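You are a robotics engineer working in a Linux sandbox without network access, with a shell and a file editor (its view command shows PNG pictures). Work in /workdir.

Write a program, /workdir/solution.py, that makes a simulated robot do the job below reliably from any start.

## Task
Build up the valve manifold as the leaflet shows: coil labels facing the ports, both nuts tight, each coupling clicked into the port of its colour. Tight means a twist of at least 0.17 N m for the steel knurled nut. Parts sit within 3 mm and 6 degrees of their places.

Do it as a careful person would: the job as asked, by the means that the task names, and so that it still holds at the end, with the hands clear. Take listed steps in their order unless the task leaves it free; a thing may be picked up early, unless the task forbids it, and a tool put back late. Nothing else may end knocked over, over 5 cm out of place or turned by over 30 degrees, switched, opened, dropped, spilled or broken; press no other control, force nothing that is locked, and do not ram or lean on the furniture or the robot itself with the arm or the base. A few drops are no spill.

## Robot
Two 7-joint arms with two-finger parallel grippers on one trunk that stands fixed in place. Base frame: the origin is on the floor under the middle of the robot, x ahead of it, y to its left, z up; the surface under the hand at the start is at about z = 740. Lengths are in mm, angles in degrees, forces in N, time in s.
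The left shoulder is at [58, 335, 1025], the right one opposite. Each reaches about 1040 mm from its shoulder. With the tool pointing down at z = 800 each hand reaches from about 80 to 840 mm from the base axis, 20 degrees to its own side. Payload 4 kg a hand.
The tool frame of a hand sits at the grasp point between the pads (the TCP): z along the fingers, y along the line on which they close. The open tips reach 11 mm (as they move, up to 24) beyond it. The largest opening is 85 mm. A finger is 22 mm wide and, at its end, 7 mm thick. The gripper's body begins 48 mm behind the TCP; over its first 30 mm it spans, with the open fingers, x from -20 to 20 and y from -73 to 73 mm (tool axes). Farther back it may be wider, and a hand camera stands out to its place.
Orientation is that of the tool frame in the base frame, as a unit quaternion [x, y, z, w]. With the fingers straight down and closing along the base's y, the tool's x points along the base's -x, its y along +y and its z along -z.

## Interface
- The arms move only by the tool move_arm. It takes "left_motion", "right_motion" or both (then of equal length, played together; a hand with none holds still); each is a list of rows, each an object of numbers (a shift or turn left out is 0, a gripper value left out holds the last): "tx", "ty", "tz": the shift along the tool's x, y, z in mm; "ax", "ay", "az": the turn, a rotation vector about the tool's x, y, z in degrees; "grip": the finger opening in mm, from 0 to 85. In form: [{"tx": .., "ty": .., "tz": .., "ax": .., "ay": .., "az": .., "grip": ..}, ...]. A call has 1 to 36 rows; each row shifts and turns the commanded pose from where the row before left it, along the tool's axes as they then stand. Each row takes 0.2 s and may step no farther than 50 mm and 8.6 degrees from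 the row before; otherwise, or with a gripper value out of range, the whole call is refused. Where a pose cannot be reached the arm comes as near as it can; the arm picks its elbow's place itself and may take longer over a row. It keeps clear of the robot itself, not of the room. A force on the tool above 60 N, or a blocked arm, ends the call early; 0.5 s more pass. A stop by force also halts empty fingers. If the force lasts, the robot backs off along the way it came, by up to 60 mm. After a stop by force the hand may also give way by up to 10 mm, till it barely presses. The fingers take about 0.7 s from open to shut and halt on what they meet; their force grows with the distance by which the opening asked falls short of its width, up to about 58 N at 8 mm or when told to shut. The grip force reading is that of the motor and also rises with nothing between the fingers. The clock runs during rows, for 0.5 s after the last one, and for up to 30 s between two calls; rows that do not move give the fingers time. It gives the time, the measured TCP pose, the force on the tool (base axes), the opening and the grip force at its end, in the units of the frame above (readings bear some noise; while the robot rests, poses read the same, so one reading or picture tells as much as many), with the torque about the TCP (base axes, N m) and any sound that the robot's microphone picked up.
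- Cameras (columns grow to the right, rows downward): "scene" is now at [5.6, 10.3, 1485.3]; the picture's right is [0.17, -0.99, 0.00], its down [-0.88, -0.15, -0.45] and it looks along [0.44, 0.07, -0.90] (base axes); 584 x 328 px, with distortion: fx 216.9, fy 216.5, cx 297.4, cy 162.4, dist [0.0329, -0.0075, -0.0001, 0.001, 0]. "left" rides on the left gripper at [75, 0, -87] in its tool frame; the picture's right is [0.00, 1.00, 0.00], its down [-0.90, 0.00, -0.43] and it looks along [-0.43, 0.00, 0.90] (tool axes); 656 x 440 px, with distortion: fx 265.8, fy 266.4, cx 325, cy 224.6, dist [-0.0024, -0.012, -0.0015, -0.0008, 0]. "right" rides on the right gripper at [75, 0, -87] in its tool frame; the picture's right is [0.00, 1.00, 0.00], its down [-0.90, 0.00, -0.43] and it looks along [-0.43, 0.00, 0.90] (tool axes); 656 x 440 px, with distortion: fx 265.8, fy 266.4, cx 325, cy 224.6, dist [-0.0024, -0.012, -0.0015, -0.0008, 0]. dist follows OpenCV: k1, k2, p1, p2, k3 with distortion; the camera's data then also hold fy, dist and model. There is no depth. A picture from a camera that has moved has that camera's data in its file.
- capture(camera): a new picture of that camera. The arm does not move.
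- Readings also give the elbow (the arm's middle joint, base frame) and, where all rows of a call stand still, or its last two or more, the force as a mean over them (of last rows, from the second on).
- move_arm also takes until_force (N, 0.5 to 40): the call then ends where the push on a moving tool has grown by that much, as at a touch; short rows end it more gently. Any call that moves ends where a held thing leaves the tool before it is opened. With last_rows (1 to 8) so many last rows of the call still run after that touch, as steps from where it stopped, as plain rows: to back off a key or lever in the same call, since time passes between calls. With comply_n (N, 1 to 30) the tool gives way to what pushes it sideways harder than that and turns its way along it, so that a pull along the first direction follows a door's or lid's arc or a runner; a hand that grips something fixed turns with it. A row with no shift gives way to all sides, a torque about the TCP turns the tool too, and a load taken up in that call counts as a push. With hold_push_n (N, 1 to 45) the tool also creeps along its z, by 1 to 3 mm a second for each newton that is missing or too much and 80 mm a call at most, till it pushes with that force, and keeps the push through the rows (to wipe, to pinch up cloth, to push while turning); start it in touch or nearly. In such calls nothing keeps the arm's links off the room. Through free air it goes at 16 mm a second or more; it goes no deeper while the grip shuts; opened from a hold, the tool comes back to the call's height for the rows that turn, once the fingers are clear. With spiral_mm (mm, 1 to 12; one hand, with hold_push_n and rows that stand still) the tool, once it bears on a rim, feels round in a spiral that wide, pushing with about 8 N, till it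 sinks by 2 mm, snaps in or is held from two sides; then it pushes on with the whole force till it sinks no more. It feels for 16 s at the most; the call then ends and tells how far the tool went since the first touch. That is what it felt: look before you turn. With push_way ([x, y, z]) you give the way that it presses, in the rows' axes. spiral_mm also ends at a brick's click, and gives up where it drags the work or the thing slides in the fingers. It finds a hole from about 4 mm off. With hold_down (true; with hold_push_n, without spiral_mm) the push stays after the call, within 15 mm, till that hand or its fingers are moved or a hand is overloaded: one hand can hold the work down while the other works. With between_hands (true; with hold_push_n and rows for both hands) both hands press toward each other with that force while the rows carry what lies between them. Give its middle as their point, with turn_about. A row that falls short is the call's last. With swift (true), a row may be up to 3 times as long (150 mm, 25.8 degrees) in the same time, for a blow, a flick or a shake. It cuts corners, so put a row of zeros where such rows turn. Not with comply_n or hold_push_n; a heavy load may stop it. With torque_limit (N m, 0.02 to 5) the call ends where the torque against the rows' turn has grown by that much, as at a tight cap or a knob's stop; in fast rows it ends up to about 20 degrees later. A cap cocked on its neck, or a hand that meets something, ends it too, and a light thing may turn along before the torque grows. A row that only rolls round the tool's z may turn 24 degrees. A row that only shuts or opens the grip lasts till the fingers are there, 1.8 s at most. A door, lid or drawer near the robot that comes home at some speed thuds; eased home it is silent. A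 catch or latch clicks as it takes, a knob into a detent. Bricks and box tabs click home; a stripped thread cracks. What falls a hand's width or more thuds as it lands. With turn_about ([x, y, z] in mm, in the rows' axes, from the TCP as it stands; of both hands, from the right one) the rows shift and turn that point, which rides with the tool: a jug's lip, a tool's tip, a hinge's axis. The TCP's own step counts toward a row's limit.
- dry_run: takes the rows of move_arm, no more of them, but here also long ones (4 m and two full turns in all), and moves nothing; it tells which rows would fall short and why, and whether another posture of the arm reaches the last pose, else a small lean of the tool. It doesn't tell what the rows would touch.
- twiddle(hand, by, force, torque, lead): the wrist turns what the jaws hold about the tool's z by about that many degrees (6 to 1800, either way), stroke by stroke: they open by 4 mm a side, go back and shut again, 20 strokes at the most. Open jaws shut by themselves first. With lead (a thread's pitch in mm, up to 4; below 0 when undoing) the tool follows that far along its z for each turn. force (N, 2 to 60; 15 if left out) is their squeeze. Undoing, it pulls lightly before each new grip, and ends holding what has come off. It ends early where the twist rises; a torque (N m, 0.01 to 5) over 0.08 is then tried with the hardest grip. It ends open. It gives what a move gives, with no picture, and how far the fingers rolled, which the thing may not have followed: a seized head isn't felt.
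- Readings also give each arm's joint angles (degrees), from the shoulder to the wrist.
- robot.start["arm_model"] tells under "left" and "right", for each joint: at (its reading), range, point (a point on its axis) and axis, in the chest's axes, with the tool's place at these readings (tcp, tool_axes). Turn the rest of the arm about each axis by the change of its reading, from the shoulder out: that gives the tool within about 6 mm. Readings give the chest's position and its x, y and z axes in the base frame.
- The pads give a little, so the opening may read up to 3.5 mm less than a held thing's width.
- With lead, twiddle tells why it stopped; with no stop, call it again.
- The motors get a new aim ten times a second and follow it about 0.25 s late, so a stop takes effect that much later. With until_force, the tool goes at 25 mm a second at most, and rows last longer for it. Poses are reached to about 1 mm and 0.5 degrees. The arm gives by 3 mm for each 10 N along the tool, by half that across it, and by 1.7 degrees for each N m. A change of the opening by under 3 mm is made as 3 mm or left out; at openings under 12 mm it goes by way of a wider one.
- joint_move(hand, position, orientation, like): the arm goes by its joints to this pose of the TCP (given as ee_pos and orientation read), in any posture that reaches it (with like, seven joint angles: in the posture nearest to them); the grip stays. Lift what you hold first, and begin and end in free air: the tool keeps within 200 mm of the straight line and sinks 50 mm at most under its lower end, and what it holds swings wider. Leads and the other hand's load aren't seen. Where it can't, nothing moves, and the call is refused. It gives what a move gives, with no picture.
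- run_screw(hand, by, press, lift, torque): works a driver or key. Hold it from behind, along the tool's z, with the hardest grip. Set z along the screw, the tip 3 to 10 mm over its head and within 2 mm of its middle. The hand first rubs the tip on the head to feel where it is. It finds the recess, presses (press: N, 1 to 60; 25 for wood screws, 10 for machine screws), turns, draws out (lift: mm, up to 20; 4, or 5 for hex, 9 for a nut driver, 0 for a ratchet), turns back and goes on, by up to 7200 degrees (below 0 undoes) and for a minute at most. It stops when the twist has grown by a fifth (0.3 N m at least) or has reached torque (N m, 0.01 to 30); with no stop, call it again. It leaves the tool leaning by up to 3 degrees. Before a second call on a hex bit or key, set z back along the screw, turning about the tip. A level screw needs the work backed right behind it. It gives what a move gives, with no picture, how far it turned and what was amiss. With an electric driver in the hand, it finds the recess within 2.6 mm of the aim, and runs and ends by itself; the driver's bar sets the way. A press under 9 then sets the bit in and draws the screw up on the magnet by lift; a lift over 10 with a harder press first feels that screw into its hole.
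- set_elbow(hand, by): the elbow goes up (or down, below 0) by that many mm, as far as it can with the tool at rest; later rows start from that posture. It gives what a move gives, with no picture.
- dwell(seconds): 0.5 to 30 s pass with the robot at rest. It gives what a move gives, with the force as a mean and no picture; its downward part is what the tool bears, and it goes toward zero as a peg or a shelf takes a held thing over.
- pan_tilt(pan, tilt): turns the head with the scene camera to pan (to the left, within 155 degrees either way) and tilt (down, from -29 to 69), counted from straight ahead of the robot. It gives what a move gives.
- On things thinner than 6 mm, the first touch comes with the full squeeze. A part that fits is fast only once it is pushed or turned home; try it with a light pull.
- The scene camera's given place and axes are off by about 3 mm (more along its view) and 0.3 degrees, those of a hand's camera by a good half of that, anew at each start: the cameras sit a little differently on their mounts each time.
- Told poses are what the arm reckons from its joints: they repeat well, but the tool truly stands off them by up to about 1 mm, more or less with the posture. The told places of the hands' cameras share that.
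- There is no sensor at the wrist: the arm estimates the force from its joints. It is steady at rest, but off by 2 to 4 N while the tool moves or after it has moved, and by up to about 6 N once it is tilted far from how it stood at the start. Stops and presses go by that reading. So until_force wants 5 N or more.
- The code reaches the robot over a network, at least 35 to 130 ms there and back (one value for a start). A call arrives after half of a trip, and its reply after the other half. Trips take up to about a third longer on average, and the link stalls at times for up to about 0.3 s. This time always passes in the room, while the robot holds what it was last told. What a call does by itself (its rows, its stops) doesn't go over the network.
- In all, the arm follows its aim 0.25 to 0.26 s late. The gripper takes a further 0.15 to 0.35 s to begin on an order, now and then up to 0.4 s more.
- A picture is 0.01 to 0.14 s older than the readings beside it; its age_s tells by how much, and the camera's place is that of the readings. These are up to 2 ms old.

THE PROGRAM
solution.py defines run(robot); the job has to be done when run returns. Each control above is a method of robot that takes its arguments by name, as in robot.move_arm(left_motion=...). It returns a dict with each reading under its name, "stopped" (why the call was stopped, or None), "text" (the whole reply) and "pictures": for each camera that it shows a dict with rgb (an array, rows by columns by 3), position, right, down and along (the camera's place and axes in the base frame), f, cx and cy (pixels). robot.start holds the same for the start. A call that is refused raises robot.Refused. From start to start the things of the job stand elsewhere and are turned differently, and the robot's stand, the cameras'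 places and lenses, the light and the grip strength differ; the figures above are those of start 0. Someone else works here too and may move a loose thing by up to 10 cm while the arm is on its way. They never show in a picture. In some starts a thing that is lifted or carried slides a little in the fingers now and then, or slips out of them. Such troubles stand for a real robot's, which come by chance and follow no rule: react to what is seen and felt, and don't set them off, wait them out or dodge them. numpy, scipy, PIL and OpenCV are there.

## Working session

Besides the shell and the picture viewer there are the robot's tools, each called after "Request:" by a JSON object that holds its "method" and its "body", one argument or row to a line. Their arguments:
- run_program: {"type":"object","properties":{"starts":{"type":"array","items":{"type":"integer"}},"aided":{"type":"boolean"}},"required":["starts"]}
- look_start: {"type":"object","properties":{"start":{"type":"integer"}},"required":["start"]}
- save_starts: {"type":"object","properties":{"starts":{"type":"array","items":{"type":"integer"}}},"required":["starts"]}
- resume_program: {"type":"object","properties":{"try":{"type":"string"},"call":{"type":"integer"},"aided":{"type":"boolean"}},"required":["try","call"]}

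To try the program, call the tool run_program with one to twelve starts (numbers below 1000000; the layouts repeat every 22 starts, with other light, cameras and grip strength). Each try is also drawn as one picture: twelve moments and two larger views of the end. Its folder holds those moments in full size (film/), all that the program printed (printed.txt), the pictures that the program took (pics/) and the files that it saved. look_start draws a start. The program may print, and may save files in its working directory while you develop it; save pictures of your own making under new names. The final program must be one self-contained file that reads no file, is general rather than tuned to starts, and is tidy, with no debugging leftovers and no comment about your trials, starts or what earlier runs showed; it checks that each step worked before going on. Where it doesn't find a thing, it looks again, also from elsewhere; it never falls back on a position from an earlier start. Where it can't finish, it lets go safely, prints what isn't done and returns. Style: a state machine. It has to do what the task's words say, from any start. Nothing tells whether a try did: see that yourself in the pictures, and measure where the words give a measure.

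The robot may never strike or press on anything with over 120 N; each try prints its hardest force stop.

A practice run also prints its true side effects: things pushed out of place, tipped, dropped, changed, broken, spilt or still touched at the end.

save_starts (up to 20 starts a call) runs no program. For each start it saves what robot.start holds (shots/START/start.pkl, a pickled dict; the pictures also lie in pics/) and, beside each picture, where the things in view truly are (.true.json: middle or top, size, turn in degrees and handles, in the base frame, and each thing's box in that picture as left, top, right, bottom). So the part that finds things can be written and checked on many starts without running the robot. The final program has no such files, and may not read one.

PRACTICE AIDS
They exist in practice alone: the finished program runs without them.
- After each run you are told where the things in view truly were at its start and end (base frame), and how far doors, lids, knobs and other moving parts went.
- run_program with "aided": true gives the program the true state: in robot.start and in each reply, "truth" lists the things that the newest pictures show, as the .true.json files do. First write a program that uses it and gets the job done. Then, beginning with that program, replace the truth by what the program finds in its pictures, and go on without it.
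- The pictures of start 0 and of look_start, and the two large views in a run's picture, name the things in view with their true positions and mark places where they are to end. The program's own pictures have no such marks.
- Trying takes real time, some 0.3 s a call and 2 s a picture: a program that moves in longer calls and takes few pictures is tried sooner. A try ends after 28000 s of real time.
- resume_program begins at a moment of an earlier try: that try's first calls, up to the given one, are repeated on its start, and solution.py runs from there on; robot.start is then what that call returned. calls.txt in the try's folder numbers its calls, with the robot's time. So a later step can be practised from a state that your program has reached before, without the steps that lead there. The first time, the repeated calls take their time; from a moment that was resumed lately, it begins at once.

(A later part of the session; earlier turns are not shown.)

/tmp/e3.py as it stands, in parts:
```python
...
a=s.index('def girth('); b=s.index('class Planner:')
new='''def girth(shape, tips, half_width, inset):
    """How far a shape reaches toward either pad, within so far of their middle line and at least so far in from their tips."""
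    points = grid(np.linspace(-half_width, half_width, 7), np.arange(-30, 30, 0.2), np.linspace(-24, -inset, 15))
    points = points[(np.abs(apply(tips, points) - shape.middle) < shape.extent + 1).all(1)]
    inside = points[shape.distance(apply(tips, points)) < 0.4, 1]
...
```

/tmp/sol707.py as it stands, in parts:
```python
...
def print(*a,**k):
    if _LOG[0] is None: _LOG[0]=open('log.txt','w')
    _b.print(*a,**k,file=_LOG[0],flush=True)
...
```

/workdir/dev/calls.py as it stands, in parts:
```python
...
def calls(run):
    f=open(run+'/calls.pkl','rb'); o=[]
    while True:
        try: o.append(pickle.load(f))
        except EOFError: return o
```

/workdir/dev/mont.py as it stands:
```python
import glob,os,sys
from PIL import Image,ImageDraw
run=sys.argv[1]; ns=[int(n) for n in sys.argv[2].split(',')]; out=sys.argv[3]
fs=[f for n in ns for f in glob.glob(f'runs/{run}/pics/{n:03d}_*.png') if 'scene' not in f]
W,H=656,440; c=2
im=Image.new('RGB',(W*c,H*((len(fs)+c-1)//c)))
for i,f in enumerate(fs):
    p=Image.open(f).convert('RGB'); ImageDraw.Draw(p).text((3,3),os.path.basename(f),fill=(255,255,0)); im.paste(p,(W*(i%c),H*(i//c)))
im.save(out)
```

View /workdir/view/end_plungers.png

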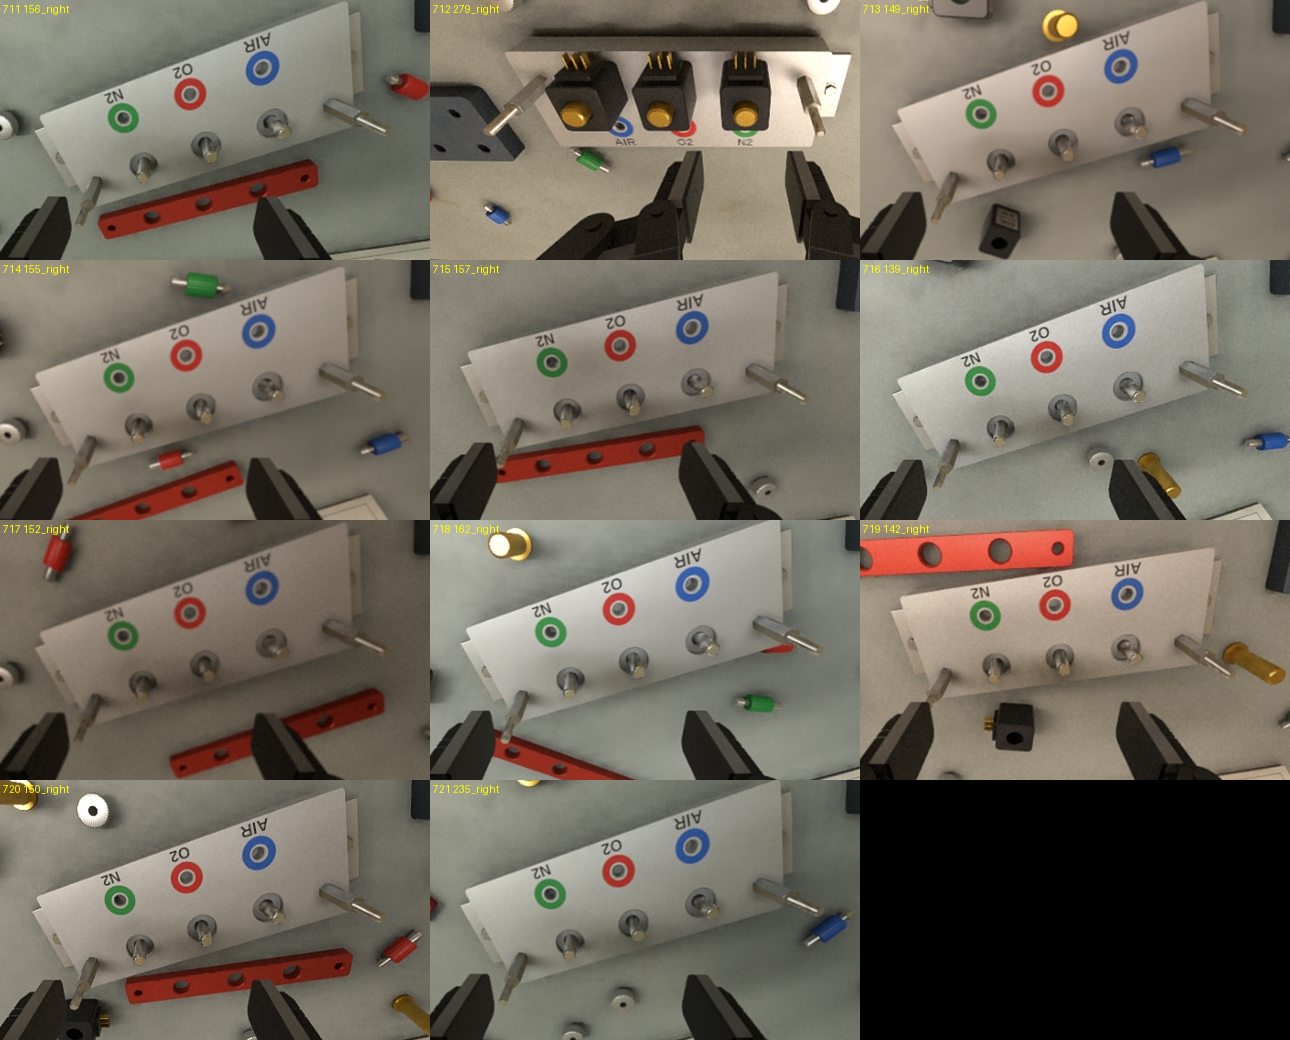

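View /workdir/view/end_final.png

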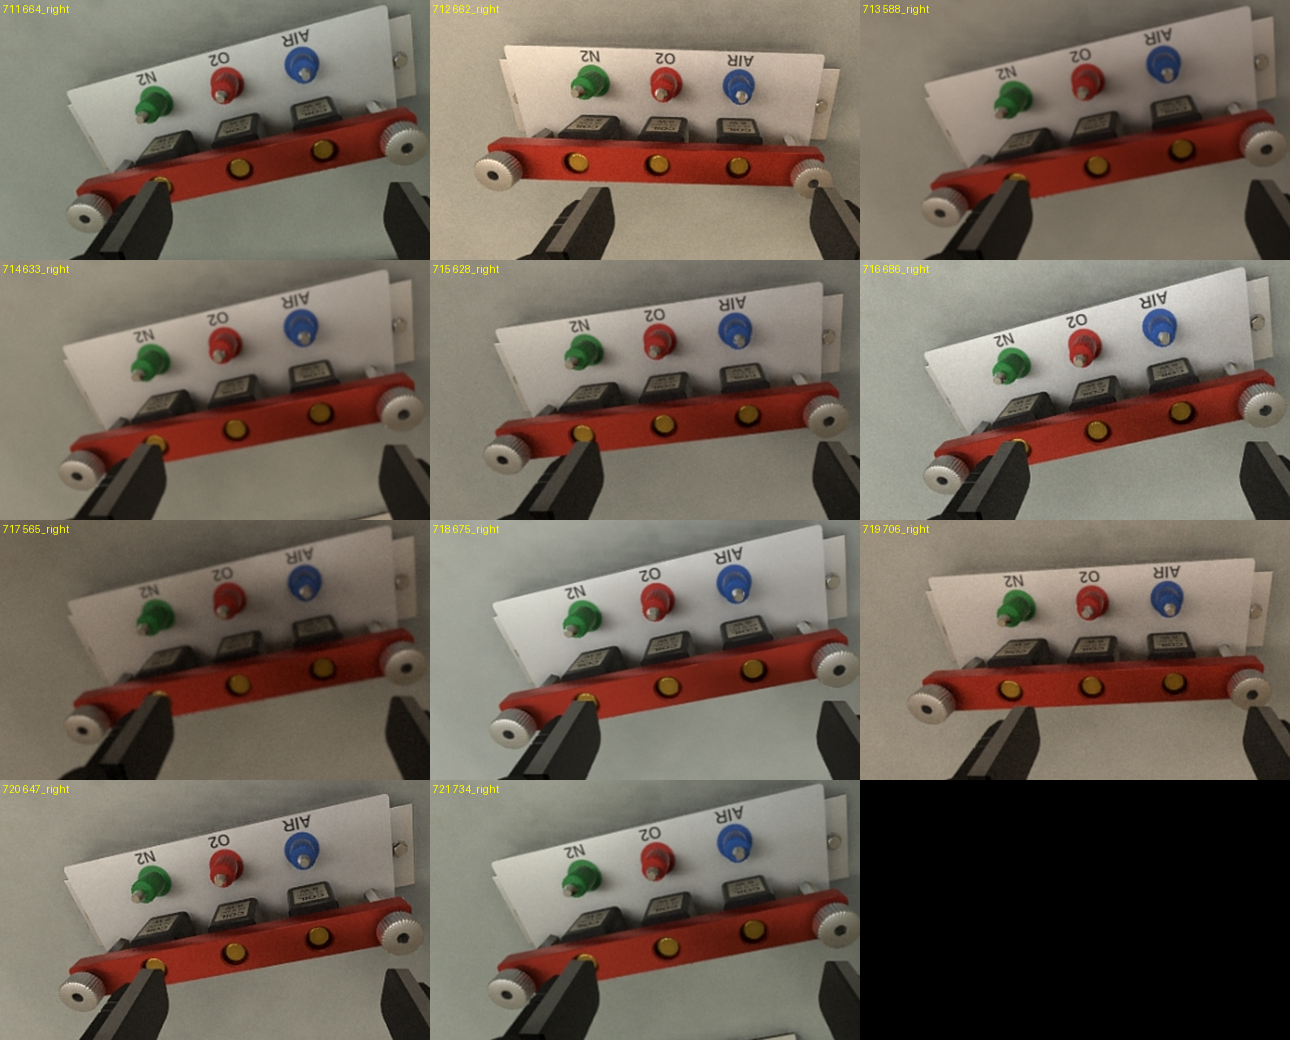

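```bash
cd /workdir; python3 dev/lp.py 062_start712 120 185; echo; grep -v -E 'move_arm$|capture$|twiddle$|joint_move$|set_elbow$|dwell$' runs/062_start716/calls.txt | head; ls runs/062_start716; cat src/50_arm.py | sed -n 100,269p
```

```text
121l(623,320,781) 126l(618,-61,858) 133l(618,-60,858) 137r(596,-91,882) 139r(596,-29,883) 143l(763,61,844) 145l(763,60,809) 147l(763,61,784) 152l(616,-109,861) 160l(616,-108,860) 163r(597,-147,883) 165r(597,-85,883) 169l(445,-43,848) 171l(445,-43,813) 173l(445,-43,788) 177l(618,-8,874) 185l(619,-6,874)

calls.txt
film
film.png
pics
printed.txt
solution.py
    def wrist(self, pose):
        """Where the wrist is, from the shoulder."""
        return pose[:3, 3] - self.hand * pose[:3, 2] - self.shoulder

    def raised(self, joints, pose, height):
        """The joints after going straight up from a pose; None if the arm would bind."""
        return self.follow(joints, straight(pose, shift(z=height) @ pose, 20))

    def posture(self, pose):
        """The strain and the joints of the easiest posture with the elbow up; the strain is inf out of reach."""
        wrist = self.wrist(pose)
        span, out = norm(wrist), unit(wrist)
        if not 260 < span < self.upper + self.fore - 5:
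            return np.inf, None
        along = (self.upper ** 2 + span ** 2 - self.fore ** 2) / (2 * span)
        up = unit(Z - out * out[2])
        bulge = up * np.cos(self.SWIVELS) + np.cross(out, up) * np.sin(self.SWIVELS)
        elbow = along * out + np.sqrt(self.upper ** 2 - along ** 2) * bulge
        hinge = np.cross(bulge, out)
        upper, fore = (np.stack([np.cross(hinge, z), hinge, z], -1) for z in (unit(elbow), unit(wrist - elbow)))
        hand = fore.transpose(0, 2, 1) @ pose[:3, :3] @ self.upright[:3, :3].T
        joints = np.c_[twist_bend_twist(upper), [angle(elbow[0], wrist - elbow[0])] * len(elbow), twist_bend_twist(hand)]
        joints = wrap(joints * self.signs)
        stray = self.stray(np.stack(np.broadcast_arrays(self.shoulder + elbow, self.shoulder + wrist, pose[:3, 3]), 1))
        strain = self.strain(joints) + (np.maximum(0, stray + 28) ** 2).sum(1) / 60
        return strain.min(), joints[strain.argmin()]


def twist_bend_twist(frames):
    return np.degrees([np.arctan2(frames[:, 1, 2], frames[:, 0, 2]), np.arccos(np.clip(frames[:, 2, 2], -1, 1)),
                       np.arctan2(frames[:, 2, 1], -frames[:, 2, 0])]).T


class Link:
    """The robot, and its newest readings."""

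    def __init__(self, robot):
        self.robot, self.readings = robot, dict(robot.start)

    def call(self, control, **arguments):
        try:
            reply = getattr(self.robot, control)(**arguments)
        except self.robot.Refused as refusal:
            raise Refusal(f"{control} was refused: {refusal}") from None
        self.readings.update(reply)
        for knock in re.findall(r".* leant on .*", reply["text"]):
            print(f"Knock: {knock}")
        return reply


class Arm:
    def __init__(self, link, name):
        self.link, self.name = link, name
        chest = shift(*link.readings["chest position"])
        chest[:3, :3] = np.transpose(link.readings["chest axes"])
        self.kinematics = Kinematics(link.readings["arm_model"][name], chest)
        self.side = np.sign(self.kinematics.shoulder[1])
        self.camera = Body(None, MOUNT)        # in the tool's frame
        self.aim = self.pose                   # where the rows given so far have sent the tool

    def reading(self, what):
        return np.array(self.link.readings[f"{self.name}_{what}"], float)

    @property
    def pose(self):
        pose = shift(*self.reading("ee_pos"))
        pose[:3, :3] = Rotation.from_quat(self.reading("orientation")).as_matrix()
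        return pose

    @property
    def joints(self):
        return self.reading("joint angles")

    @property
    def opening(self):
        return float(np.clip(self.reading("opening"), 0, OPEN + 1))

    def play(self, rows, **options):
        return self.link.call("move_arm", **{f"{self.name}_motion": rows}, **options)

    def follow(self, poses, grip=None, **options):
        """Sends the tool through the poses; returns why it was stopped, or None."""
        rows = []
        for pose in poses:
            step, self.aim = inverse(self.aim) @ pose, pose
            rows.append(dict(zip(ROW_KEYS, np.r_[step[:3, 3], rotvec(step)].round(4).tolist())))
        if grip is not None:
            rows[0]["grip"] = float(grip)
        for first in range(0, len(rows), MOST_ROWS):
            stopped = self.play(rows[first:first + MOST_ROWS], **options)["stopped"]
            if stopped:
                self.aim = self.pose
                return stopped
        return None

    def glide(self, poses, **options):
        """Moves through free air and comes to rest. The joints stick a little, so a small miss is only half believed."""
        stopped = self.follow(poses + poses[-1:], **options)
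        if stopped:
            raise Hitch(f"the {self.name} hand was stopped: {stopped}")
        miss = inverse(self.aim) @ self.pose
        miss = np.r_[miss[:3, 3], rotvec(miss)]
        self.aim = self.aim @ twist(miss * (0.5 if norm(miss) < 2 else 1))

    def move(self, goal, step=25.0, **options):
        self.glide(straight(self.aim, goal, step), **options)

    def lift(self, height):
        self.move(shift(z=height) @ self.aim, step=12)

    def lower(self, goal, step):
        """Goes over the goal and down to it, or till the hand touches something; returns how far short it stays."""
        above = shift(z=self.aim[2, 3] - goal[2, 3]) @ goal
        stopped = self.follow(straight(self.aim, above, step) + straight(above, goal, step), until_force=TOUCH)
        if stopped and "as much as was asked" not in stopped:
            raise Hitch(f"the {self.name} hand was stopped: {stopped}")
        return self.pose[2, 3] - goal[2, 3]

    def push(self, most):
        """Pushes along the tool in small steps, up to that force, and eases off; tells whether something snapped in.

        The arm tends sideways under the load, so each step also sets the tool back on its line and takes off
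        the side force. What still sticks at the full force is rocked a little."""
        line, idle, force = self.pose, self.reading("contact_force"), np.zeros(3)
        for _ in range(24):
            miss = inverse(self.pose) @ line
            aside = miss[:3, 3] + SIDE_GIVE * force @ line[:3, :3]
            stopped = self.follow([self.aim @ twist((*aside[:2], 2.5, *rotvec(miss)))])
            snapped, force = "snap" in self.link.readings["text"], self.reading("contact_force") - idle
            if snapped or stopped or norm(force) > most:
                break
        if not snapped and not stopped:
            self.follow([self.aim @ shift(*nudge) for radius in (1.2, 2.2) for nudge in ring(radius, 10)])
            snapped = "snap" in self.link.readings["text"]
        eased = line @ shift(z=(inverse(line) @ self.pose)[2, 3])
        self.follow(straight(self.aim, eased, 25) + [eased] * 2)
        return snapped

    def twiddle(self, degrees, torque):
        """Turns a nut down; returns how far the fingers rolled, and whether its twist rose to the torque."""
        text = self.link.call("twiddle", hand=self.name, by=float(degrees), torque=torque, lead=THREAD_PITCH)["text"]
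        self.aim = self.pose
        rolled = re.search(r"fingers rolled: (-?[\d.]+)", text)
        return float(rolled[1]) if rolled else 0.0, "rose to the torque" in text

    def swing(self, goal, joints):
        """Goes by the joints, into the given posture; in two legs where one of them has to turn very far."""
        if np.abs(joints - self.joints).max() > 175:
            halfway = (joints + self.joints) / 2
            self.swing(self.kinematics.forward(halfway)[0], halfway)
        reply = self.link.call("joint_move", hand=self.name, position=goal[:3, 3].tolist(), like=joints.tolist(),
                               orientation=Rotation.from_matrix(goal[:3, :3]).as_quat().tolist())
        self.aim = self.pose
        if reply["stopped"]:
            raise Hitch(f"the {self.name} hand was stopped: {reply['stopped']}")

    def raise_elbow(self):
        """Brings the elbow as high as it goes, where it stands out least to the side."""
        with suppress(Refusal):
            self.link.call("set_elbow", hand=self.name, by=150)
        self.aim = self.pose

    def grip(self, opening):
        self.play([{"grip": float(np.clip(opening, 0, OPEN))}])

    def look(self, load=None):
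        picture = self.link.call("capture", camera=self.name)["pictures"][self.name]
        return View(picture, self.camera, self.pose, self.opening, load)
```

```bash
cd /workdir && python3 - <<'E'
L=[l.split() for l in open('runs/062_start716/calls.txt') if l[0].isdigit()]
o=[];t=0
for l in L:
    n=int(l[0]); d=float(l[1])-t; t=float(l[1])
    if n>440: o.append(('|%d '%n if l[3]=='capture' else '%s%.1f'%(l[3][0] if l[3]!='move_arm' else '',d)))
print(*o)
E
python3 dev/mont.py 062_start712 163,165 view/m712.png
```

```text
0.7 0.8 0.8 1.0 0.8 0.8 0.8 0.8 0.8 0.7 0.8 0.8 1.0 1.2 1.8 1.8 |457  5.3 4.4 |460  1.6 |462  3.2 |464  2.9 j2.0 2.8 |468  6.4 |470  2.5 |472  2.0 |474  1.6 1.8 j1.4 j3.0 j3.2 j2.6 |481  1.8 0.9 2.5 0.8 1.2 1.8 |488  9.1 |490  2.4 |492  2.1 |494  1.4 1.8 4.2 |498  1.7 1.0 2.6 0.7 1.4 1.8 |505  2.6 j4.7 1.0 3.6 |510  1.7 2.0 1.2 1.0 0.8 0.8 0.8 0.7 0.8 0.8 0.8 0.8 0.8 0.8 1.2 1.2 1.8 |528  8.3 |530  1.6 |532  2.0 |534  2.4 |536  6.6 |538  2.3 |540  1.8 |542  1.4 1.8 j3.0 j2.1 j1.6 |548  1.9 1.0 2.1 0.8 1.4 1.8 |555  4.1 6.0 |558  1.8 |560  5.2 5.7 |563  1.9 |565  2.0 |567  2.4 |569  1.6 |571  2.0 |573  1.6 |575  3.9 |577  1.6 |579  2.0 |581  1.6 |583  7.4 1.9 j5.0 2.6 |588  2.4 |590  2.1 |592  1.4 1.8 j2.6 j2.6 j1.9 j1.6 j2.0 j2.0 |601  1.6 1.0 2.6 0.8 1.2 1.8 |608  6.2 4.6 |611  1.7 2.0 1.4 1.0 0.8 0.8 0.8 0.8 0.7 0.8 0.8 0.8 0.8 1.2 1.2 1.8 |628  6.3 |630  1.6 |632  1.6 |634  2.4 |636  6.1
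```

View /workdir/view/m712.png

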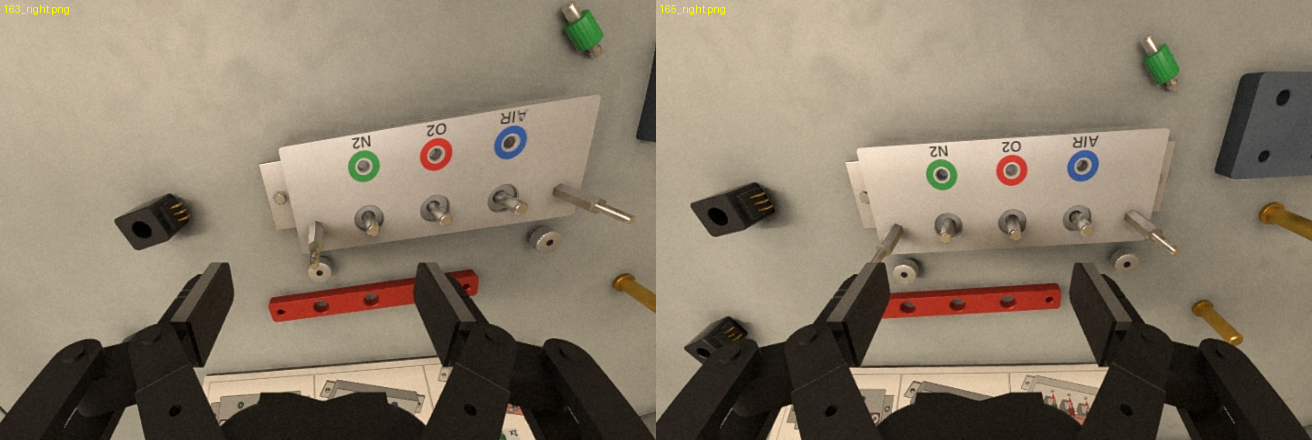

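```bash
cd /workdir; cmp solution.py runs/062_start721/solution.py && cmp solution.py solution_clean_062.py && echo identical; sed -n 1,14p solution.py; grep -n -i -E 'open\(|pickle|truth|DEV_|debug|TODO|trial|layout|sleep|imwrite|\.save|print\(' solution.py; python3 - <<'E'
import ast,re
s=open('solution.py').read(); t=ast.parse(s)
names=set()
for n in ast.walk(t):
    if isinstance(n,(ast.FunctionDef,ast.ClassDef)): names.add(n.name)
    if isinstance(n,(ast.Import,ast.ImportFrom)): names|={a.asname or a.name for a in n.names}
for n in t.body:
    if isinstance(n,ast.Assign): names|={x.id for g in n.targets for x in ast.walk(g) if isinstance(x,ast.Name)}
print('unused:',[n for n in names if len(re.findall(r'\b'+n+r'\b',s))<2], 'longest line',max(map(len,s.split('\n'))))
E
```

```text
identical
"""Builds up the valve manifold: plungers, core tubes, coils, clamp bar, nuts, couplings."""
import re
from contextlib import suppress
from copy import copy
from dataclasses import dataclass, replace
from functools import cached_property, lru_cache
from itertools import permutations, product

import cv2
import numpy as np
from numpy.linalg import norm
from scipy.spatial import ConvexHull
from scipy.spatial.transform import Rotation

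714:def footprint(body):
809:            covered = cv2.filter2D(share, -1, footprint(Thing(kind, stance))) > (0.7 if kind.colour == "steel" else 0.45)
1104:            print(f"Knock: {knock}")
1750:                print(f"Hitch: {hitch}")
2007:        self.reopen(slot, part.pose)
2012:    def reopen(self, slot, pose):
2030:        self.reopen(slot, slot.thing.end_for_end().pose)
2168:                print(f"Not done: {task.verb} {task.slot.kind.name if task.slot else ''}")
2170:            print("The manifold is built up.")
unused: [] longest line 135
```

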